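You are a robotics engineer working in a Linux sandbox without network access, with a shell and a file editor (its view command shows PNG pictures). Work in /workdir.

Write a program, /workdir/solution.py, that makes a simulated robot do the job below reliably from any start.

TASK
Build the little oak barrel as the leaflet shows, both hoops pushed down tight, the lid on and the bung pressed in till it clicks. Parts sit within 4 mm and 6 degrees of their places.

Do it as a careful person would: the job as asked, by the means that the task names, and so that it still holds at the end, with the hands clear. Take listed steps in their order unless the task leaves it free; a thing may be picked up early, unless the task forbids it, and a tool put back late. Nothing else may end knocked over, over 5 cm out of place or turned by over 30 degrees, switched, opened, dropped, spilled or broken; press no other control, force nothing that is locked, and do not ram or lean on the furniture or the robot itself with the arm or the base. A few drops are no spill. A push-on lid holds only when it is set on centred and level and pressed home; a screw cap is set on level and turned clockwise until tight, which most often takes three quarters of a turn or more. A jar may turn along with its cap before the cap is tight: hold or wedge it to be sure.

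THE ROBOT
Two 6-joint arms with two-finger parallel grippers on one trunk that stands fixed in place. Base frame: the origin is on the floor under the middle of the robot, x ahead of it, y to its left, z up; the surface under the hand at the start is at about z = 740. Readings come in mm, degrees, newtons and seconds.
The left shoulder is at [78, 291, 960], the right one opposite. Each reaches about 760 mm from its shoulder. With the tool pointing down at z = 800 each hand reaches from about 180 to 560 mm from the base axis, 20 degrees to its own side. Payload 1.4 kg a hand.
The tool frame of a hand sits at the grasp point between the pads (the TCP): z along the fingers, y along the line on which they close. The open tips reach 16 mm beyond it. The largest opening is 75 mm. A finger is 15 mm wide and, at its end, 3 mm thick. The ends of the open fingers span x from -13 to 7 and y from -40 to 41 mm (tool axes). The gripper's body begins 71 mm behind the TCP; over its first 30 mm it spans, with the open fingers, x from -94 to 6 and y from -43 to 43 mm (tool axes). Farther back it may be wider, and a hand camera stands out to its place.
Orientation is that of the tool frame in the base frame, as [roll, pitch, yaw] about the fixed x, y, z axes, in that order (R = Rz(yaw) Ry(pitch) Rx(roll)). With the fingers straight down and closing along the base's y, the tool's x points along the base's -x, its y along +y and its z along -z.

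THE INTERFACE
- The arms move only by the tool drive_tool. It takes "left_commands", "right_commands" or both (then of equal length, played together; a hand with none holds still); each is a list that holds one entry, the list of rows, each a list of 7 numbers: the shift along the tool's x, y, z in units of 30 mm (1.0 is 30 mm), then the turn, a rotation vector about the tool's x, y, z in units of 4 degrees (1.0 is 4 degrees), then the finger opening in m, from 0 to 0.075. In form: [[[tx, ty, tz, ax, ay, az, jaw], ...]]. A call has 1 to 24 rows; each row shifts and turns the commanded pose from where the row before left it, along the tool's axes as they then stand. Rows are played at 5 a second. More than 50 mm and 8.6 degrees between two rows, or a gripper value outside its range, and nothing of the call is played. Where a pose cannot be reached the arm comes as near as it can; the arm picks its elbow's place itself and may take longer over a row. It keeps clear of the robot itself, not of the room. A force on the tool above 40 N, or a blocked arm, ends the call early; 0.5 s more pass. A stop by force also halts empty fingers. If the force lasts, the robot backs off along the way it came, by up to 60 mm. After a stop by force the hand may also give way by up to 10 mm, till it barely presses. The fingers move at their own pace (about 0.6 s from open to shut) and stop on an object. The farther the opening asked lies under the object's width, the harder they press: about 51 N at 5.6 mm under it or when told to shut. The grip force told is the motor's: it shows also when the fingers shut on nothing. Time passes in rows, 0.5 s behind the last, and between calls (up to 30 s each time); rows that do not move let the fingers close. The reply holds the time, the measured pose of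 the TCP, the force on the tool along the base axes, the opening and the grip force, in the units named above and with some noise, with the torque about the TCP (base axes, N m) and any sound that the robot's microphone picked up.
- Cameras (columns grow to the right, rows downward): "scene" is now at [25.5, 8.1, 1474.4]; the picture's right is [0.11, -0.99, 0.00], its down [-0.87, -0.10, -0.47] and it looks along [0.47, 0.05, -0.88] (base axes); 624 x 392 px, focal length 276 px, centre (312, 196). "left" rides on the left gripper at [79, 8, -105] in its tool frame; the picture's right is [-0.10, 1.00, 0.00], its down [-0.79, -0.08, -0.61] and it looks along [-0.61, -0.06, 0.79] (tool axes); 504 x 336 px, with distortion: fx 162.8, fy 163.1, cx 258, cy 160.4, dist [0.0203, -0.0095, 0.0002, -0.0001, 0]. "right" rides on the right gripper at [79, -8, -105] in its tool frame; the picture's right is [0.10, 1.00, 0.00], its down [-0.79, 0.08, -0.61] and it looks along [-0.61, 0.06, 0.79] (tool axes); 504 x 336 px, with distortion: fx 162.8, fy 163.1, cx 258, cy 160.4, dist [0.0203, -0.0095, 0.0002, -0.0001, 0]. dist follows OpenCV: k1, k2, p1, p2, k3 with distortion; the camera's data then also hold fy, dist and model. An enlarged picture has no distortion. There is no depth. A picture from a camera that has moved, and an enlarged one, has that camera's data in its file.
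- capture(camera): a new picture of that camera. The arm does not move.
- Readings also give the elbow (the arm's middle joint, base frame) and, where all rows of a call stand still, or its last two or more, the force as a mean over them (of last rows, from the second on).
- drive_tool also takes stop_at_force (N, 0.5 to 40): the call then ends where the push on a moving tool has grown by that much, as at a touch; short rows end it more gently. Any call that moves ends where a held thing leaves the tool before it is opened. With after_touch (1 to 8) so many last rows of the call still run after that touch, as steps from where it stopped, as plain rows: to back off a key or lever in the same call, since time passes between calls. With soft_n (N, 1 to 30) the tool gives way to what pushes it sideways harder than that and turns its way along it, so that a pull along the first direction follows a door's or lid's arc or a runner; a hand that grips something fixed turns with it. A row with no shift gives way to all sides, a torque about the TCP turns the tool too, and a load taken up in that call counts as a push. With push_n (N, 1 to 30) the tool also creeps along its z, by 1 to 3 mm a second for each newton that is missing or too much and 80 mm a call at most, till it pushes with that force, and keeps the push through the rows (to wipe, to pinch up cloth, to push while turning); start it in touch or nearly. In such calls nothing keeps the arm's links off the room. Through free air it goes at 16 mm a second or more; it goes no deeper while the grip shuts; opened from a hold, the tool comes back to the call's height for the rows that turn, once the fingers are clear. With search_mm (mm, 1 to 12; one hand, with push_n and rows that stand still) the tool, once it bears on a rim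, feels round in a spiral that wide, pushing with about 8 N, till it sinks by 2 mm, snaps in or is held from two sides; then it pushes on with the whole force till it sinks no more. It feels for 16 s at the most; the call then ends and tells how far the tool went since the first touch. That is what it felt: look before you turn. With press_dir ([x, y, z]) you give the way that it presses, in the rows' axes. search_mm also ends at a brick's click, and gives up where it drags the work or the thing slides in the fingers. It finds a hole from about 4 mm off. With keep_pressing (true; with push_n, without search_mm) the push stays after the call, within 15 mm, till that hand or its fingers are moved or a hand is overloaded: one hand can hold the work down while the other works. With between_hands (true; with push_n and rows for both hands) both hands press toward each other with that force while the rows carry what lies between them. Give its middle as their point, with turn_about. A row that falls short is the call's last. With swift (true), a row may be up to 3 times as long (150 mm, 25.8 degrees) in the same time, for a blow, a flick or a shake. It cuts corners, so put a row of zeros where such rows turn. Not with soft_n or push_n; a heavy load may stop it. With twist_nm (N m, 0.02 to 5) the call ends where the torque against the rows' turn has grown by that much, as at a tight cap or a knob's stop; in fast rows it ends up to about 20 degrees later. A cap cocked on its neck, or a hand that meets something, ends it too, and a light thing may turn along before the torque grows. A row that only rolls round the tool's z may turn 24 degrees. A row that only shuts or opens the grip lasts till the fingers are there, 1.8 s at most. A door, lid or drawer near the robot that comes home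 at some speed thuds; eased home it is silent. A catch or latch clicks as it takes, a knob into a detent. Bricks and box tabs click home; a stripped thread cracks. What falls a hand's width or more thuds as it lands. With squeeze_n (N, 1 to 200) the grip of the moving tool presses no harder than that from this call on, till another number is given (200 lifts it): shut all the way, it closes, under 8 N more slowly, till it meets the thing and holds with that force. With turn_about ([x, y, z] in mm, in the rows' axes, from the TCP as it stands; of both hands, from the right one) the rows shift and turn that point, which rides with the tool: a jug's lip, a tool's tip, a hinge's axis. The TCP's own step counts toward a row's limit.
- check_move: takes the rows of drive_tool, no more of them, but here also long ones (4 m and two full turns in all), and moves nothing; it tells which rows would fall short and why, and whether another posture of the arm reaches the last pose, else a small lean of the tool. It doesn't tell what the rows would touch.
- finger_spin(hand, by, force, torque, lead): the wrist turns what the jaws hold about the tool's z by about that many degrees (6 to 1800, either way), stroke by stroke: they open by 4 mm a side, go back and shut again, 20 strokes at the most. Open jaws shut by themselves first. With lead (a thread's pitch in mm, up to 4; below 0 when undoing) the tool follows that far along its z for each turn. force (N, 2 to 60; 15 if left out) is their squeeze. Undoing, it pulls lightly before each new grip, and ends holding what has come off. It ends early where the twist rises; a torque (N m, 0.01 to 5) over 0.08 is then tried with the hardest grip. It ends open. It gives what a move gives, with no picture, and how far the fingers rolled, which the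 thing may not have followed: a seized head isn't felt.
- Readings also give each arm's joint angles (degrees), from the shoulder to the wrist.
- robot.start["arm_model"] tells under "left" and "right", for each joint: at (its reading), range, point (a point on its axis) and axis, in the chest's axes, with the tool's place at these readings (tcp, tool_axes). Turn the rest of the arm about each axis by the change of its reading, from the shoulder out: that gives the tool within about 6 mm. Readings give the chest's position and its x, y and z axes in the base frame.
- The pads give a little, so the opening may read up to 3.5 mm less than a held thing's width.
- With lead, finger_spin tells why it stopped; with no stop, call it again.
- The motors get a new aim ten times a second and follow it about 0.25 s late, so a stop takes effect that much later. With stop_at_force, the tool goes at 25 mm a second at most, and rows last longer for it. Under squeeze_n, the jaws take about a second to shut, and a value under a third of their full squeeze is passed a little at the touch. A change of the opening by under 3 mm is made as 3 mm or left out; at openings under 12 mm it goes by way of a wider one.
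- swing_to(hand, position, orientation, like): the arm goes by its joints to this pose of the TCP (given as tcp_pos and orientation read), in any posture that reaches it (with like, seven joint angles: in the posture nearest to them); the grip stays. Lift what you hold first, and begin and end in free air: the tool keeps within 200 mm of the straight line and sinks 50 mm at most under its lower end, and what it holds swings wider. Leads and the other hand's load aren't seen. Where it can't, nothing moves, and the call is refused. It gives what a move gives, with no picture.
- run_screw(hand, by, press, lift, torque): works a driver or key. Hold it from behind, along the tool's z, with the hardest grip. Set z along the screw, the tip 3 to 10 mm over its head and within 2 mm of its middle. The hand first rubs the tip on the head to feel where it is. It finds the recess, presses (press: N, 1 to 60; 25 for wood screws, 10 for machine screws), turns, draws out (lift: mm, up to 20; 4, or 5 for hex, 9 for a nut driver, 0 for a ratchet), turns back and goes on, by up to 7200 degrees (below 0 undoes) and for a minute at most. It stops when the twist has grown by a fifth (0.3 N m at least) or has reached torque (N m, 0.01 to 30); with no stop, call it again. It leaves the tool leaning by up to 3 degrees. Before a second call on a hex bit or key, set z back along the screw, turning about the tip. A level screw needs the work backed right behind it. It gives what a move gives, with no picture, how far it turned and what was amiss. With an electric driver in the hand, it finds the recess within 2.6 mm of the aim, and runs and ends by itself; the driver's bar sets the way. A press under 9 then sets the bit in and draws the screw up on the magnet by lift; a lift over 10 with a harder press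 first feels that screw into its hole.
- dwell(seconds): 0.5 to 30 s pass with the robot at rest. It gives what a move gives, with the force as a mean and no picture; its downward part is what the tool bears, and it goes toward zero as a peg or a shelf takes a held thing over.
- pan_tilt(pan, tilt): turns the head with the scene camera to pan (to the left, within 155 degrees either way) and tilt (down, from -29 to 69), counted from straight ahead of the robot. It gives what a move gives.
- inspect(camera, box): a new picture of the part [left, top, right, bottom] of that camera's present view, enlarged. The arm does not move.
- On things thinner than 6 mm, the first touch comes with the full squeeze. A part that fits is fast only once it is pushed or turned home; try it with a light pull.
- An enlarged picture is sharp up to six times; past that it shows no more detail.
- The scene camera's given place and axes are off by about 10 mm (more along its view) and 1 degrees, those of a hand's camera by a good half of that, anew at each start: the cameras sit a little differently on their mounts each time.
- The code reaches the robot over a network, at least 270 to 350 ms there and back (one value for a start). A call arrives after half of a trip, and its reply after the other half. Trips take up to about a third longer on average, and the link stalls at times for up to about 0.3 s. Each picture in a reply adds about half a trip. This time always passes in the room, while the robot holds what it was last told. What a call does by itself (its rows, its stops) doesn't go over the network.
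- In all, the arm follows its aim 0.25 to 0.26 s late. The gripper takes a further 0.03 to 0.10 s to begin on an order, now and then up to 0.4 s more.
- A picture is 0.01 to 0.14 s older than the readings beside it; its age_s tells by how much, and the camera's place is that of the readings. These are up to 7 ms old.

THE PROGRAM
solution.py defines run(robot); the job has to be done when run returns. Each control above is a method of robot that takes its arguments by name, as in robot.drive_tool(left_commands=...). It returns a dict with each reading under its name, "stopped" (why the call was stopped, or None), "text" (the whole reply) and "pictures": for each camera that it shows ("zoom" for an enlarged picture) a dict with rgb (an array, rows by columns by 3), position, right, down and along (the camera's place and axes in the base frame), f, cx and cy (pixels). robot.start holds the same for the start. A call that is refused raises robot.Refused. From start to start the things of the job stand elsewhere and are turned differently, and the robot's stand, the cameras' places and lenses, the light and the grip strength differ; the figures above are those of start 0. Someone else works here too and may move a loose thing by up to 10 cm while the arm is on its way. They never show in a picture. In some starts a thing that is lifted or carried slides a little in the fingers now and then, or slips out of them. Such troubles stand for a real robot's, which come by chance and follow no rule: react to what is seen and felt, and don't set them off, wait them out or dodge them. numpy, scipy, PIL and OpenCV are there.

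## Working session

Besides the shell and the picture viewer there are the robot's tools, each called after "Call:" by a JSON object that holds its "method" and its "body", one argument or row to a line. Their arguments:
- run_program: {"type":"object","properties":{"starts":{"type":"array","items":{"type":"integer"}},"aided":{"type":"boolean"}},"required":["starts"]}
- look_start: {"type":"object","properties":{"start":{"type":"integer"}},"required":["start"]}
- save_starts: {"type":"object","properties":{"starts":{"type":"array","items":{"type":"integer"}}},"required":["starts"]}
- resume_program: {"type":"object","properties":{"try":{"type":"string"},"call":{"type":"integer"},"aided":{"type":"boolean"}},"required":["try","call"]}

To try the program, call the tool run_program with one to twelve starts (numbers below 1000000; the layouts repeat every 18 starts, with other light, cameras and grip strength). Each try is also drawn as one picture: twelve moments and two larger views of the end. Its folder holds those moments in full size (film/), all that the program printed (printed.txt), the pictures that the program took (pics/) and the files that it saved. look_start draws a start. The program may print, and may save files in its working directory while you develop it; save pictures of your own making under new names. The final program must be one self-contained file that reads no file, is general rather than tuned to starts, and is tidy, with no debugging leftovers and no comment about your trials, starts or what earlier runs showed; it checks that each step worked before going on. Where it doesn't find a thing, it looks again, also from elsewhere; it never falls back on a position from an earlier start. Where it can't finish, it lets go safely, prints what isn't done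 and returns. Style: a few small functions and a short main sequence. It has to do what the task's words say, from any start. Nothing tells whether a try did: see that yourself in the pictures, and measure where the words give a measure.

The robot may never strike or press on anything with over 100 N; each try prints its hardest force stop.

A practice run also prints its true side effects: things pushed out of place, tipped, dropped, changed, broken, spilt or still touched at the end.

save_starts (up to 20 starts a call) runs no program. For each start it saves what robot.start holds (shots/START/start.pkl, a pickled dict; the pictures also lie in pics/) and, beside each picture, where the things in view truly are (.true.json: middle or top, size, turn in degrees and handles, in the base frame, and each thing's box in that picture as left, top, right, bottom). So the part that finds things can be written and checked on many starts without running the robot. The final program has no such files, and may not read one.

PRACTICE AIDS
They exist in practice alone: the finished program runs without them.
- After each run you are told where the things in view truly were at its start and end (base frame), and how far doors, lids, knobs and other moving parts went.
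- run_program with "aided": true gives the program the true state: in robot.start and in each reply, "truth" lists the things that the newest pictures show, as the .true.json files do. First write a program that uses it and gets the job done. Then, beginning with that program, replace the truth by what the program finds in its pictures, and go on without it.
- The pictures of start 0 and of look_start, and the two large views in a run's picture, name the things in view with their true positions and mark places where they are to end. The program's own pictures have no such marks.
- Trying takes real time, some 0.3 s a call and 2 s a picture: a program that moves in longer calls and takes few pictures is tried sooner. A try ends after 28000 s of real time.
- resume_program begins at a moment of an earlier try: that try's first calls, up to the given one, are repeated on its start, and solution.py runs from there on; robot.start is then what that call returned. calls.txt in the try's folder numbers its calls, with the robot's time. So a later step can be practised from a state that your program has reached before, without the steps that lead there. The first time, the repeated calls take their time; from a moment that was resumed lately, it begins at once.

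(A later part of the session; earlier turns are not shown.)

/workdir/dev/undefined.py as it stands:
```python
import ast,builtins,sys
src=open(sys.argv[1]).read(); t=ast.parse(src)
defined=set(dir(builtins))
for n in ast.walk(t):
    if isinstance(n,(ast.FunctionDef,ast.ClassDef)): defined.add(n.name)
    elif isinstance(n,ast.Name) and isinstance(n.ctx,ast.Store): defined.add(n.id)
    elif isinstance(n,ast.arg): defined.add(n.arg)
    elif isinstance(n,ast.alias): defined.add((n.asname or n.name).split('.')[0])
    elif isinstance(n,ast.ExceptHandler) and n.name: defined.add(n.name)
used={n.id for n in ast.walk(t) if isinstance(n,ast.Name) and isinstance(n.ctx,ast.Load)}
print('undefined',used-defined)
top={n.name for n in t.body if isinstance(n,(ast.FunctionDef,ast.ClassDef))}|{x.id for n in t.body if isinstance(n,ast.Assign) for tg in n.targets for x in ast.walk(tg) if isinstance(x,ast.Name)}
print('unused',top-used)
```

```bash
cd /workdir/dev; cat find.py plan.py
```

```text
GRID, CORNER = 2., np.array([130., -700.])
STAVES = [f'stave {i}' for i in range(8)]
PARTS = ['foot', 'lid', 'large hoop', 'small hoop', *STAVES, 'bung']
HEEL, FLOOR, TOP = (-6, 0, -80), 4, 164
PLACES = {'large hoop': ('foot', 116.7), 'small hoop': ('foot', 141.8), 'lid': ('foot', 157.9), 'bung': ('lid', 4.6)}


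def kind_of(name):
    return name.rstrip(' 0123456789')


def heading(v):
    return np.degrees(np.arctan2(v[1], v[0]))


def seat(azimuth, out=0., up=0., lean=1.5):
    """A stave's pose in the foot's frame."""
    return turn('z', azimuth) @ shift(47 + out, 0, FLOOR + up) @ turn('y', lean) @ inv(shift(*HEEL))


def slot(world, name):
    return 45 * (round(heading(world.local[name][:3, 3]) / 45) % 8)


def free_slots(world):
    taken = [slot(world, n) for n in world.on('foot') if n in STAVES]
    return [a for a in range(0, 360, 45) if a not in taken]


def lies(kind):
    """The ways in which a part can lie on the table, the usual one first."""
    return {'foot': [turn('z', a) for a in (0, 15, 30)],
            'stave': [shift(z=11.2) @ turn('y', -90), shift(z=11) @ turn('y', 90),
                      *(shift(z=20.3) @ turn('x', a) @ turn('y', -90) for a in (112.5, -112.5))],
            'bung': [np.eye(4), *(turn('z', a) @ shift(-16, 0, 14) @ turn('y', 87) for a in range(0, 360, 45))]}.get(kind, [np.eye(4)])


def table_spread(kind, across):
    return [across, across, .5, *([1, .3] if kind == 'stave' else [.2, .2]), across / 3]


def top_view(world, views, camera):
    """Masks of wood, iron and mat as seen from above, without the things already known."""
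    x, y = np.meshgrid(CORNER[0] + GRID * np.arange(330), CORNER[1] + GRID * np.arange(700), indexing='ij')
    C = inv(world.pose(camera))
    c = apply(C, np.stack([x, y, 0 * x + TABLE + 14], -1))
    tone, light = np.zeros((2, *x.shape), np.float32)
    for view in views:
        uv = view.project(c)
        inside = ((uv > 0) & (uv < np.array(view.size[::-1]) - 1)).all(-1) & (c[..., 2] > 1)
        mat_light = np.median(view.light[view.tone < -.1]) if (view.tone < -.1).any() else 100
        known = cv2.dilate(render(view, [(m, C @ T) for _, m, T, _ in world.things([])]), np.ones((5, 5))) > 0
        tone[inside] = sample(np.where(known, np.float32(-.2), view.tone), uv)[inside]
        light[inside] = sample(np.where(known, np.float32(1), view.light / mat_light), uv)[inside]
    wood, iron = (tone > .17) & (light > .3), (light > 0) & (light < .55) & (tone < .17)
    mat = (tone < -.08) & ~iron
    if world.mat is None:
        _, labels, stats, _ = cv2.connectedComponentsWithStats(mat.astype(np.uint8))
        world.mat = cv2.morphologyEx((labels == np.argmax(np.r_[0, stats[1:, 4]])).astype(np.uint8), cv2.MORPH_CLOSE, np.ones((75, 75)))
    return [(m * world.mat).astype(np.float32) for m in (wood, iron, mat)]


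def spots(kind, wood, iron, mat, area):
    """Likely (x, y, yaw) of parts of one kind, the best first."""
    u, v = np.mgrid[-50:51, -50:51] * GRID
    r = np.hypot(u, v)

    def mean(mask, where):
        return cv2.filter2D(mask, -1, (where / where.sum()).astype(np.float32), borderType=cv2.BORDER_CONSTANT)

    yaws = [0]
    if kind == 'stave':
        yaws, scores = range(-90, 90, 6), []
        for a in np.radians(yaws):
            along, across = np.abs(u * np.cos(a) + v * np.sin(a)), np.abs(v * np.cos(a) - u * np.sin(a))
            body = np.maximum(along - 80, across - .383 * stave_radius(np.minimum(along, 80)))
            scores.append(mean(np.maximum(wood, .8 * iron), body < -1) * mean(1 - wood, (body > 1) & (body < 8)))
    elif kind == 'foot':
        scores = [mean(wood, r < 38) * mean(1 - wood - mat, (r > 48) & (r < 57))]
    elif kind == 'lid':
        scores = [mean(wood, (r > 16) & (r < 50)) * mean(1 - wood, (r > 56) & (r < 64))]
    elif kind == 'bung':
        scores = [mean(wood, r < 13) * mean(1 - wood, (r > 24) & (r < 32))]
    else:
        scores = [np.minimum(1.3 * mean(iron, (r > 55) & (r < 64)), 1) * mean(mat, r < 44) * (.5 + .5 * mean(mat, (r > 72) & (r < 80)))]
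    score, best = np.max(scores, 0) * cv2.erode(area, np.ones((17, 17)), borderValue=0), np.argmax(scores, 0)
    out = []
    while score.max() > .35 and len(out) < 3:
        i, j = np.unravel_index(score.argmax(), score.shape)
        out.append((*(CORNER + GRID * np.array([i, j])), yaws[best[i, j]]))
        cv2.circle(score, (int(j), int(i)), 18, 0, -1)
    return out


def nearest_view(world, views, camera, point):
    c = apply(inv(world.pose(camera)), point)
    return min(views, key=lambda v: np.abs(v.project(c) / v.size[::-1] - .5).max())


def guesses(world, views, camera, name):
    """Groups of (pose, spread, parent) at which a missing part may be: on the table, or fallen into its place."""
    kind = kind_of(name)
    for x, y, yaw in spots(kind, *top_view(world, views, camera), world.mat):
        yield [(shift(x, y, TABLE) @ turn('z', yaw) @ lie, table_spread(kind, 25), None) for lie in lies(kind)]
    if name in world.lifted and kind == 'stave':
        yield [(world.pose('foot') @ seat(a), [1] * 6, 'foot') for a in free_slots(world)]
    elif name in world.lifted and kind in PLACES:
        base, z = PLACES[kind]
        yield [(world.pose(base) @ shift(z=z + up), [2, 2, 4, 5, 5, 0], base) for up in (0, 8)]


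def find(world, views, camera, name):
    """Looks for a part, and enters it if it is there."""
    kind, best = kind_of(name), (.55, None)
    for group in list(guesses(world, views, camera, name)):
        for T, spread, parent in group:
            view = nearest_view(world, views, camera, T[:3, 3])
            world.put(name, T, spread, parent)
            local, P, share = world.fit(view, camera, [name], 10)
            score = (share[name] or 0) * (charred_as_seen(world, view, camera, name) if kind == 'stave' and not parent else 1)
            best = max(best, (score - .05 * (best[1] is not None and kind == 'bung'), (local, P, view, parent)), key=lambda b: b[0])
        if kind == 'stave' and best[1]:
            break
    world.parent.pop(name, None)
    world.score = best[0]
    if best[1]:
        world.local, world.P, view, world.parent[name] = best[1]
        if kind == 'lid':
            world.turn_over(name, turn('z', batten_yaw(world, view, camera)))
    return bool(best[1])


def follow_barrel(world, view):
    """Finds the barrel again in the head camera's picture, in case it has been pushed."""
    names, T, C = ['foot', *world.on('foot')], world.pose('foot'), inv(world.pose('scene'))
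    things = world.things(names)
    label = render(view, [(mesh, C @ P) for _, mesh, P, _ in things])
    own, wood = (np.array([0] + [test(name, mesh) for name, mesh, _, _ in things], np.float32)[label]
                 for test in (lambda n, m: n in names, lambda n, m: n in names and m.material == WOOD))
    rim = cv2.dilate(own, np.ones((9, 9))) - own
    rows, columns = cv2.boundingRect(rim.astype(np.uint8))[1::2], cv2.boundingRect(rim.astype(np.uint8))[::2]
    pattern = (wood / wood.sum() - rim / rim.sum())[rows[0]:sum(rows), columns[0]:sum(columns)]
    seen = cv2.matchTemplate((view.tone > .17).astype(np.float32), pattern, cv2.TM_CCORR)
    moves = np.c_[np.mgrid[-110:111:3, -110:111:3].reshape(2, -1).T, np.zeros(74 ** 2)]
    middle = apply(T, (0, 0, 70))
    uv = view.project(apply(C, middle + moves)) - view.project(apply(C, middle)) + (columns[0], rows[0])
    best = (-1, None)
    for move in (np.zeros(3), moves[np.argmax(sample(seen, uv, cv2.BORDER_CONSTANT))]):
        for yaw in (0, -12, 12):
            world.put('foot', shift(*move) @ T @ turn('z', yaw), table_spread('foot', 10))
            local, P, share = world.fit(view, 'scene', names, 8)
            best = max(best, (np.mean([s or 0 for s in share.values()]) - abs(yaw) / 300, (local, P)), key=lambda b: b[0])
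    world.local, world.P = best[1]


def charred_as_seen(world, view, camera, name):
    """The share of a stave's face that is light where its wood should show, and dark where its charred inside should."""
    T = inv(world.pose(camera)) @ world.pose(name)
    label = render(view, [(mesh, T) for mesh in SHAPES['stave']])
    bright = view.red > .35 * np.percentile(view.red[label > 0], 95) if label.any() else label
    return ((label == 1) == bright)[label > 0].mean() ** .5 if label.any() else 0


def batten_yaw(world, view, camera):
    """How far the lid's battens are turned from where they were thought to be."""
    T, light = inv(world.pose(camera)) @ world.pose('lid'), np.log(view.light + 10)
    x, y = np.meshgrid(np.add.outer([-37.5, -26.9, 26.9, 37.5], [-1.2, 1.2]), np.linspace(-28, 28, 20), indexing='ij')
    lines = np.stack([x, y, 0 * x + 29.6], -1)

    def contrast(yaw):
        seen = sample(light, view.project(apply(T @ turn('z', yaw), lines)))
        return np.abs((seen[::2] - seen[1::2]).mean(1)).sum()
    return max(np.arange(-90, 90, 1.), key=contrast)

MIRROR = np.diag([1., -1, 1, 1])
OTHER = {'left': 'right', 'right': 'left'}
SITE = shift(330, 0, TABLE)
NOTHING = np.zeros((0, 4))
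MEETING = {-1: shift(330, 140, 950) @ turn('z', 105) @ turn('y', -40) @ turn('x', -10),
           1: shift(283, 115, 927) @ turn('z', 72) @ turn('y', -53) @ turn('x', -12)}


def mirrored(T, side):
    return T if side > 0 else MIRROR @ T @ MIRROR


def beads(a, b, r, n):
    return np.c_[np.linspace(a, b, n), np.full(n, r)]


def carried(T, balls):
    return np.c_[apply(T, balls[:, :3]), balls[:, 3]]


HAND = np.concatenate([*(beads((x, -35, -86), (x, 35, -86), 22, 3) for x in (-76, -44, -12)), beads((-44, 0, -110), (-44, 0, -166), 38, 3),
                       beads((0, 0, -150), (60, 0, -140), 22, 3), beads((90, -12, -120), (90, 12, -120), 32, 2)])
SHOULDERS = np.r_[beads((60, 300, 860), (60, 300, 980), 60, 4), beads((60, -300, 860), (60, -300, 980), 60, 4)]
BARREL = np.concatenate([carried(SITE @ turn('z', a), beads((44, 0, 22), (44, 0, 146), 24, 6)) for a in range(0, 360, 30)])


def arm_balls(hand, q, jaw):
    """Balls (x, y, z, radius) that cover the fingers, and balls that cover the rest of the arm."""
    shoulder, elbow, wrist, palm, tool = links(hand, q)
    finger = np.r_[beads((1, jaw / 2 + 1, 11), (0, jaw / 2 + 8, -60), 6, 6), beads((-12, jaw / 2 + 1, -8), (-55, jaw / 2 + 14, -55), 10, 5)]
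    return carried(tool, np.r_[finger, finger * (1, -1, 1, 1)]), np.r_[
        carried(tool, HAND), beads(wrist[:3, 3], palm[:3, 3], 45, 3), beads(apply(elbow, (-60, 0, 0)), wrist[:3, 3], 45, 7),
        beads(shoulder[:3, 3], elbow[:3, 3], 50, 6)]


def part_balls(world, names):
    return np.pad(np.concatenate([np.zeros((0, 3)), *map(world.points, names)]), ((0, 0), (0, 1)), constant_values=2)


def distance(A, B):
    return (cdist(A[:, :3], B[:, :3]) - A[:, 3:] - B[:, 3]).min(initial=999)


def from_robot(q, hand):
    """How far a hand is from the robot's platform and shoulders."""
    balls = carried(fk(hand, q), HAND)
    platform = np.hypot(np.maximum(balls[:, 0] - 146, 0), np.maximum(balls[:, 2] - 843, 0)) - balls[:, 3]
    return min(platform.min(), distance(balls, SHOULDERS))


def room(hand, T, jaw, obstacles):
    """How far a hand at T is from the obstacles and the table in mm, or from its joints' ends in degrees, whichever is less."""
    free = margin(hand, T)
    if free < 0:
        return free - 99
    q = ik(hand, T)
    fingers, arm = arm_balls(hand, q, jaw)
    return min(free, from_robot(q, hand), distance(fingers, obstacles) + 14, distance(arm, obstacles), (arm[:, 2] - arm[:, 3]).min() - TABLE)


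def pinch(way, pitch):
    """A hand above the origin, which its fingertips just reach; they close along x, and the hand leans by pitch along y."""
    depth = 7 * np.cos(np.radians(pitch)) + 7.4 * np.sin(np.radians(pitch))
    return shift(z=depth) @ turn('x', 180) @ turn('z', 90 * way) @ turn('y', -pitch) @ shift(1, 0, -9)


def grips(kind):
    """The hand's poses in a part's frame by which it can be taken, the best first."""
    if kind == 'stave':
        sides = [shift(9) @ turn('y', -90) @ turn('z', 180), shift(-6.5) @ turn('y', 90),
                 *(shift(4.7, 12 * s) @ turn('x', 90 * s) @ turn('z', -90 * s) for s in (1, -1))]
        return [turn('x', end) @ side @ turn('y', -pitch) for pitch in (0, -8, -15) for side in sides for end in (0, 180)]
    spots = {'foot': [turn('z', a) @ shift(55.9, 0, 11) @ turn('y', 13.5) for a in range(0, 360, 45)],
             'large hoop': [turn('z', a) @ shift(62, 0, 7) @ turn('y', -9.3) for a in range(0, 360, 20)],
             'small hoop': [turn('z', a) @ shift(57.4, 0, 7) @ turn('y', -14) for a in range(0, 360, 20)],
             'lid': [shift(x, 0, 18) for x in (-32.2, 32.2)],
             'bung': [turn('z', a) @ shift(z=17) for a in range(0, 180, 18)]}[kind]
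    pitches = (15, 0, 28, 40, 52, 60) if kind == 'bung' else (15, 0, 28, 40)
    return [spot @ pinch(way, pitch) for pitch in pitches for spot in spots for way in (1, -1)]


def width(kind, grip):
    """What the fingers' gap reads in a grip."""
    return {'stave': 47.4 if abs(grip[1, 1]) > .7 else 13, 'foot': 2.6, 'lid': 11.2, 'bung': 29.2}.get(kind, 2)


def opening(kind, grip):
    return width(kind, grip) + {'stave': 19, 'foot': 12.4}.get(kind, 24)


def choose_grip(world, name, hands, goals=(), extra=NOTHING):
    """The room, hand, grip and goal with which a part is best taken from above and brought to one of the goals."""
    kind, T = kind_of(name), world.pose(name)
    obstacles = np.r_[part_balls(world, [n for n in world.parent if n != name]), extra]
    usable = [g for g in grips(kind) if (T @ g)[2, 2] < -.7 and abs((T @ g)[2, 1]) < (.5 if kind == 'stave' else .3)]
    options = [(min(room(h, T @ g, opening(kind, g), obstacles), 22) - rank, h, g)
               for h in hands for g, rank in zip(usable, np.linspace(0, 4, len(usable)))]
    best = (-99, None, None, None)
    for free, hand, grip in sorted(options, key=lambda o: -o[0]):
        if free <= best[0]:
            break
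        goal = max(goals, key=lambda G: room(hand, G @ grip, 30, NOTHING), default=T)
        free = min(free, *(room(hand, G @ grip, 30, NOTHING) for G in (goal, shift(z=70) @ T)))
        if free > best[0]:
            best = (free, hand, grip, goal)
    return best


def free_spot(world, name, hand, grip):
    """A place on the mat, on that hand's side, where a part is out of the way and can be taken again."""
    kind, T = kind_of(name), world.pose(name)
    obstacles = np.r_[part_balls(world, [n for n in world.parent if n != name]), BARREL]
    own, mat = carried(inv(T), part_balls(world, [name])), cv2.erode(world.mat, np.ones((21, 21)), borderValue=0)
    spots = [shift(x, y * SIDE[hand], T[2, 3]) @ turn('z', a) @ pose(T[:3, :3]) for x in range(240, 560, 20) for y in range(140, 580, 20) for a in (0, 30, -30, 60, -60, 90, -90)]
    for G in sorted(spots, key=lambda G: np.linalg.norm(to_vec(inv(T) @ G))):
        balls = carried(G, own)
        if (sample(mat, ((balls[:, :2] - CORNER) / GRID)[:, ::-1]).min() and distance(balls, obstacles) > 22
                and room(hand, G @ grip, opening(kind, grip), obstacles) > 18):
            return G
    raise Trouble(f'no room to put the {kind} aside')


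def face_grip(way, back=0.):
    """The right hand on the top end of a stave, a finger on each face."""
    return shift(-5.7, 0, 70) @ turn('y', -13) @ shift(z=back) @ turn('x', 180) @ turn('z', 90 * way) @ turn('y', -20) @ shift(5.5)


def meeting(held, way):
    """A stave's pose in which the right hand can take it from the left, which holds it with that grip."""
    def merit(S):
        giver, taker = S @ held, [S @ face_grip(way, back) for back in (0, 75)]
        free = min(margin('left', giver), *(margin('right', T) for T in taker))
        if free < 0:
            return free - 99
        others = np.concatenate([*arm_balls('left', ik('left', giver), 70), BARREL])
        free = min(room('left', giver, 70, BARREL), *(room('right', T, 38, others) for T in taker),
                   distance(carried(S, beads((0, 0, -70), (0, 0, 70), 36, 5)), BARREL))
        return min(free, 24) - .03 * np.linalg.norm(S[:3, 3] - (330, 160, 940))

    if merit(MEETING[way]) > 10:
        return MEETING[way]
    random, found = np.random.default_rng(0), []
    for S in (M @ turn('z', a) for M in MEETING.values() for a in range(0, 360, 60)):
        best = (merit(S), S)
        for size in np.linspace(1, .1, 250):
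            S = best[1] @ from_vec(size * random.normal(size=6) * [25, 25, 25, 14, 14, 14])
            best = max(best, (merit(S), S), key=lambda b: b[0])
        found.append(best)
    return max(found, key=lambda b: b[0])[1]


def next_slot(world, giver, count):
    """The slot for the next of the count staves on the giver's side, so that the wall grows in one piece from the far side to the near."""
    free = sorted(free_slots(world), key=lambda a: -SIDE[giver] * heading((world.pose('foot') @ turn('z', a))[:3, 0]))
    beside = [a for a in free if not {(a + 45) % 360, (a - 45) % 360} <= set(free)]
    return min(beside or free, key=lambda a: abs(free.index(a) + 1 - count))


def raised(T, z):
    return shift(z=max(0, z - T[2, 3])) @ T


def rest(hand):
    return down(310, 340 * SIDE[hand], 960)


def route(world, hand, goal, jaw, vias=()):
    """Poses that take a hand, and what it holds, to a goal by its joints without touching anything."""
    start, held, other = world.pose(hand), world.on(hand), OTHER[hand]
    load = carried(inv(start), part_balls(world, held))
    there = ik(other, world.pose(other))
    obstacles = np.concatenate([part_balls(world, [n for n in world.parent if n not in held]),
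                                *arm_balls(other, world.q[other] if there is None else there, world.gap[other])])

    def clear(q):
        balls = np.concatenate([*arm_balls(hand, q, jaw), carried(fk(hand, q), load)])
        return min(distance(balls, obstacles), (balls[:, 2] - balls[:, 3]).min() - TABLE, from_robot(q, hand))

    routes = [[], *([via] for via in vias)]
    for z in (900, 980):
        routes += [[raised(goal, z)], [raised(start, z)], [raised(start, z), raised(goal, z)], [raised(start, z), rest(hand), raised(goal, z)]]
    first, last, best = ik(hand, start), ik(hand, goal), (-999, None)
    if last is None:
        raise Trouble(f'the {hand} hand cannot reach {goal[:3, 3].round()}')
    first = world.q[hand] if first is None else first
    enough = min(25, clear(first) - 3, clear(last) - 3)
    for way in [r for r in routes if all(margin(hand, T) > 6 for T in r)]:
        Q = [first, *(ik(hand, T) for T in way), last]
        least = min(clear(q) for a, b in zip(Q, Q[1:]) for q in np.linspace(a, b, int(np.abs(b - a).max() / 5) + 2))
        best = max(best, (least, way), key=lambda b: b[0])
        if least >= enough:
            break
    if best[0] < min(enough, 3):
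        raise Trouble(f'no clear way for the {hand} hand')
    return [*best[1], goal]
```

```bash
cd /workdir/dev; cat rig.py main.py full.py dbg.py mk.sh res.sh resume_main.py
```

```text
class Trouble(Exception):
    """A step that didn't work."""


class Rig:
    """The robot, moved and read in true coordinates."""

    def __init__(self, robot):
        self.robot, self.world, self.jaw = robot, World(), {h: 75. for h in SIDE}
        self.slots, self.pressed = {}, set()
        self.lens = {c: dict(p, size=np.array(p['rgb'].shape[1::-1])) for c, p in robot.start['pictures'].items()}
        self.note(robot.start)

    def note(self, reply):
        self.reply = reply
        self.read = {h: pose(Rot.from_euler('xyz', reply[h + '_orientation'], degrees=True).as_matrix(), reply[h + '_tcp_pos']) for h in SIDE}
        for h in SIDE:
            q = ik(h, self.read[h])
            told = np.delete(reply[h + '_joint angles'], 2)
            self.world.moved(h, q if q is not None and np.abs(q - told).max() < 1 else told, reply[h + '_finger_gap'])
        return reply

    def lost(self, hand):
        return bool(self.world.on(hand)) and self.world.gap[hand] < .7

    def play(self, paths, settle=1, **options):
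        """Takes the hands through lists of read poses, one for each row."""
        n = max(map(len, paths.values())) + settle
        rows = {}
        for h, path in paths.items():
            path = [self.read[h], *path]
            path += path[-1:] * (n + 1 - len(path))
            rows[h] = [[*map(float, to_vec(inv(a) @ b) / [30, 30, 30, 4, 4, 4]), self.jaw[h] / 1000] for a, b in zip(path, path[1:])]
        for i in range(0, n, 24):
            reply = self.note(self.robot.drive_tool(**{h + '_commands': [r[i:i + 24]] for h, r in rows.items()}, **options))
            if reply['stopped']:
                if 'stop_at_force' in options and not any(self.lost(h) for h in paths):
                    break
                raise Trouble(reply['stopped'])
        return reply

    def path(self, hand, goals, straight=False, mm=40., deg=7.5):
        """Read poses that lead through true poses, by the joints or in straight lines."""
        A, out = self.read[hand], []
        for goal in goals:
            B = self.world.reading_for(hand, goal)
            qa, qb = ik(hand, A), ik(hand, B)
            if qb is None:
                raise Trouble(f'the {hand} hand cannot reach {goal[:3, 3].round()}')
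            at = (lambda t: between(A, B, t)) if straight or qa is None else (lambda t: fk(hand, qa + (qb - qa) * t))
            fine = [at(t) for t in np.linspace(0, 1, 9)]
            steps = np.array([to_vec(inv(a) @ b) for a, b in zip(fine, fine[1:])])
            n = int(8 * max(np.linalg.norm(steps[:, :3], axis=1).max() / mm, np.linalg.norm(steps[:, 3:], axis=1).max() / deg)) + 1
            out += [at((i + 1) / n) for i in range(n)]
            A = B
        return out

    def swing(self, **goals):
        return self.play({h: self.path(h, g if isinstance(g, list) else [g]) for h, g in goals.items()})

    def go(self, hand, goal, vias=()):
        return self.swing(**{hand: route(self.world, hand, goal, self.jaw[hand], vias)})

    def slide(self, hand, *goals, mm=15., deg=4., **options):
        return self.play({hand: self.path(hand, goals, True, mm, deg)}, **options)

    def lower(self, hand, goal, force, mm=3):
        """Lowers a hand gently to a goal, and makes sure that nothing stopped it short."""
        for _ in range(2):
            self.slide(hand, shift(z=-1) @ goal, mm=mm, stop_at_force=force)
            if self.world.pose(hand)[2, 3] < goal[2, 3] + 3:
                return
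        raise Trouble(f'something is in the way of the {hand} hand')

    def grip(self, hand, jaw, **options):
        self.jaw[hand] = jaw
        return self.play({hand: []}, settle=3, **options)[hand + '_finger_gap']

    def picture(self, camera, points=None, border=10):
        """An enlarged picture of the part of a camera's view that holds the points."""
        lens = self.lens[camera.split()[0]]
        low, high = np.zeros(2), lens['size']
        if points is not None:
            c = apply(inv(self.world.pose(camera)), points)
            uv = lens['f'] * c[:, :2] / np.maximum(c[:, 2:], 1) + (lens['cx'], lens['cy'])
            low, high = np.clip(uv.min(0) - border, 0, lens['size']), np.clip(uv.max(0) + border, 0, lens['size'])
        half = lens['size'] / 2 * np.clip(((high - low) / lens['size']).max(), 1 / 6, .98)
        middle = np.clip((low + high) / 2, half, lens['size'] - half)
        pic = self.robot.inspect(camera=camera.split()[0], box=[*map(float, middle - half), *map(float, middle + half)])['pictures']['zoom']
        if camera == 'scene':
            self.world.head = pose(np.c_[pic['right'], pic['down'], pic['along']], pic['position'])
        return View(pic)

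    def look(self, camera, *names, border=10):
        """Looks at some parts (or with none, at the whole view) and updates all that is in the picture. Returns the share found of the first."""
        view = self.picture(camera, np.concatenate([self.world.points(n) for n in names]) if names else None, border)
        shares = self.study(view, camera)
        return shares[names[0]] or 0 if names else 0

    def study(self, view, camera):
        empty = [h for h in SIDE if not self.world.on(h)]
        return self.world.see(view, camera, [*self.world.parent, *empty])

    def check(self, camera, name, *others):
        if self.look(camera, name, *others) < .5:
            raise Trouble(f'the {kind_of(name)} is not where it was')


def run(robot):
    rig = Rig(robot)
    try:
        survey(rig)
        calibrate(rig)
        build(rig)
        let_go(rig)
        rest_hands(rig)
    except (Trouble, robot.Refused) as trouble:
        print(f'Stopped: {trouble}')
    print('Not done: ' + ', '.join(undone(rig)) if undone(rig) else 'The barrel is built.')

def run(robot):
    rig = begin(robot)
    CUR['keep'] = True
    try:
        survey(rig)
        calibrate(rig)
        build(rig)
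        let_go(rig)
        rest_hands(rig)
    except (Trouble, robot.Refused) as trouble:
        print(f'Stopped: {trouble}')
    print('Not done: ' + ', '.join(undone(rig)) if undone(rig) else 'The barrel is built.')

import pickle, time
np.set_printoptions(precision=1, suppress=True, linewidth=170)


class Counted:
    def __init__(self, robot, n=0):
        self._r, self.n, self.start, self.Refused = robot, n, robot.start, robot.Refused

    def __getattr__(self, k):
        f = getattr(self._r, k)
        def g(*a, **kw):
            self.n += 1
            self.last = f(*a, **kw)
            r = self.last
            extra = [l for l in r.get('text', '').split('\n') if l and not l.startswith(('left_', 'right_', 'time_s', 'chest', 'head pan', 'left joints allow', 'right joints allow', 'stops so far'))] if k in ('drive_tool', 'dwell') else []
            if extra or r.get('stopped'):
                log(f'   !! [{self.n}]', ' / '.join(extra or [r.get('stopped')]).split('; the commanded')[0].replace('the force on the tool changed by as much as was asked', 'touch')[:200])
            return self.last
        return g


def overlay(w, view, camera, names):
    E, owner, _ = w.measure(view, camera, names)
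    im = view.rgb.copy()
    if len(E):
        for (u, v), k in zip(E[:, 4:6], match(view, E, 3)):
            cv2.circle(im, (int(u + .5), int(v + .5)), 0, (0, 255, 255) if abs(k) < 1.2 else (255, 0, 0), -1)
    return im


_see = World.see
CUR = {}


def see(self, view, camera, sought, *a, **kw):
    n = CUR['rig'].robot.n
    if CUR.get('keep'):
        pickle.dump((self.__dict__, dict(rgb=view.rgb, f=view.f, cx=view.centre[0] + .5, cy=view.centre[1] + .5), camera, list(sought)), open(f'see{n:03d}.pkl', 'wb'))
    C0 = inv(self.pose(camera))
    before = {k: C0 @ self.pose(k) for k in sought}
    shares = _see(self, view, camera, sought, *a, **kw)
    C1 = inv(self.pose(camera))
    out = []
    for k, v in shares.items():
        if v is not None:
            d = to_vec(inv(before[k]) @ C1 @ self.pose(k))
            out.append(f"{k.replace('stave ', 's').replace(' hoop', '')} {v*100:.0f}" + (f'/{np.linalg.norm(d[:3]):.0f}' if np.linalg.norm(d[:3]) > 3 else ''))
    log(f'  [{n}] {camera}:', ', '.join(out))
    cv2.imwrite(f'o{n:03d}.jpg', overlay(self, view, camera, list(sought))[..., ::-1], [cv2.IMWRITE_JPEG_QUALITY, 92])
    return shares


World.see = see


def log(*a):
    with open('log.txt', 'a') as f:
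        print(*a, file=f)


def dump(rig, tag):
    d = {k: v for k, v in rig.__dict__.items() if k not in ('robot', 'world')}
    pickle.dump((rig.robot.n, d, rig.world.__dict__), open(f'ck_{tag}.pkl', 'wb'))


def begin(robot, path=None):
    if path is None:
        rig = Rig(Counted(robot))
    else:
        n, d, wd = pickle.load(open(path, 'rb'))
        rig = Rig.__new__(Rig)
        rig.__dict__.update(d)
        rig.world = World()
        rig.world.__dict__.update(wd)
        rig.robot = Counted(robot, n)
    CUR['rig'] = rig
    return rig



def _wrap(name, after=None):
    f = globals()[name]
    def g(*a, **kw):
        args = [x if not isinstance(x, np.ndarray) else x[:3, 3].round() for x in a if not isinstance(x, (Rig, World, list, View))]
        if after is None:
            log(f'> {name}', *args)
        out = f(*a, **kw)
        if after:
            log(f'< {name}', *args, after(out, *a))
        return out
    globals()[name] = g


def _pose(w, n):
    return (w.parent[n], w.pose(n)[:3, 3], 'x', w.pose(n)[:3, 0], 'z', w.pose(n)[:3, 2]) if n in w.parent else None


for _n in 'take put_down hand_over insert place_hoop press_hoop place_lid press_lid place_bung press_bung survey let_go'.split():
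    _wrap(_n)
FITTING = {k: tuple(globals()[f.__name__] for f in v) for k, v in FITTING.items()}
_wrap('find', lambda out, w, v, c, n: f'{w.score:.2f} ' + ' '.join(map(str, _pose(w, n) or ['NOT FOUND'])))
_wrap('press_rim', lambda out, rig, n, y: f'{out} {to_vec(rig.world.local[n])}')
_wrap('follow_barrel', lambda out, w, v: f'{to_vec(w.pose("foot"))}')
_wrap('insert', lambda out, rig, n, a: f'{to_vec(inv(seat(a)) @ rig.world.local[n])}')
_wrap('leave', lambda out, rig, h, n, s: f'{to_vec(rig.world.local[n])}')
_regard, _play, _do_step, _recover = regard, Rig.play, do_step, recover


def regard(rig, name, *o):
    L = inv(rig.world.local[name])
    out = _regard(rig, name, *o)
    d = to_vec(rig.world.local[name] @ L)
    if np.abs(d).max() > 1.5:
        log('    slid', d)
    return out


def play(self, paths, settle=1, **options):
    out = _play(self, paths, settle, **options)
    if options or not any(paths.values()):
        for h in paths:
            err = (self.read[h][:3, 3] - paths[h][-1][:3, 3]) if paths[h] else ''
            log(f'    [{self.robot.n}] {h} {self.world.pose(h)[:3, 3]} short {err} F {out[h + "_force"]} gap {out[h + "_finger_gap"]}')
    return out


Rig.play = play


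def do_step(rig, step):
    log(f'== {step} [{rig.robot.n}] t={rig.reply["time_s"]}')
    dump(rig, f'{rig.robot.n:03d}')
    try:
        _do_step(rig, step)
    except Exception as e:
        log(f'TROUBLE [{rig.robot.n}]', str(e)[:150])
        dump(rig, f't{rig.robot.n:03d}')
        raise


def recover(rig):
    CUR['keep'] = True
    try:
        _recover(rig)
    except Exception as e:
        log(f'TROUBLE in recover [{rig.robot.n}]', str(e)[:150])
        raise


_picture = Rig.picture


def picture(self, camera, *a, **kw):
    v = _picture(self, camera, *a, **kw)
    if camera == 'scene' or not a:
        pickle.dump((self.world.__dict__, dict(rgb=v.rgb, f=v.f, cx=v.centre[0] + .5, cy=v.centre[1] + .5), camera, []), open(f'pic{self.robot.n:03d}.pkl', 'wb'))
    return v


Rig.picture = picture
#!/bin/bash
cd /workdir/dev; cat core.py vis.py parts.py world.py find.py plan.py rig.py job.py dbg.py $1 > ../solution.py; python3 -c "import ast;ast.parse(open('../solution.py').read())"
#!/bin/bash
# res.sh run ck [stop condition]
cd /workdir/dev
cat > /workdir/dev/resume_main.py <<EOF

def run(robot):
    rig = begin(robot, '/workdir/runs/$1/ck_$2.pkl')
    CUR['keep'] = True
    global undone
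    full = undone
    undone = lambda rig: [] if ${3:-False} else full(rig)
    if '$2'.startswith('t'):
        recover(rig)
    build(rig)
    print(full(rig))
EOF
./mk.sh resume_main.py; python3 undefined.py ../solution.py

def run(robot):
    rig = begin(robot, '/workdir/runs/022_start0/ck_366.pkl')
    CUR['keep'] = True
    global undone
    full = undone
    undone = lambda rig: [] if 'small hoop' in rig.pressed else full(rig)
    if '366'.startswith('t'):
        recover(rig)
    build(rig)
    print(full(rig))
```

```bash
cd /workdir/dev; ./mk.sh full.py; python3 undefined.py ../solution.py; nproc
```

```text
undefined set()
unused {'run'}
2
```

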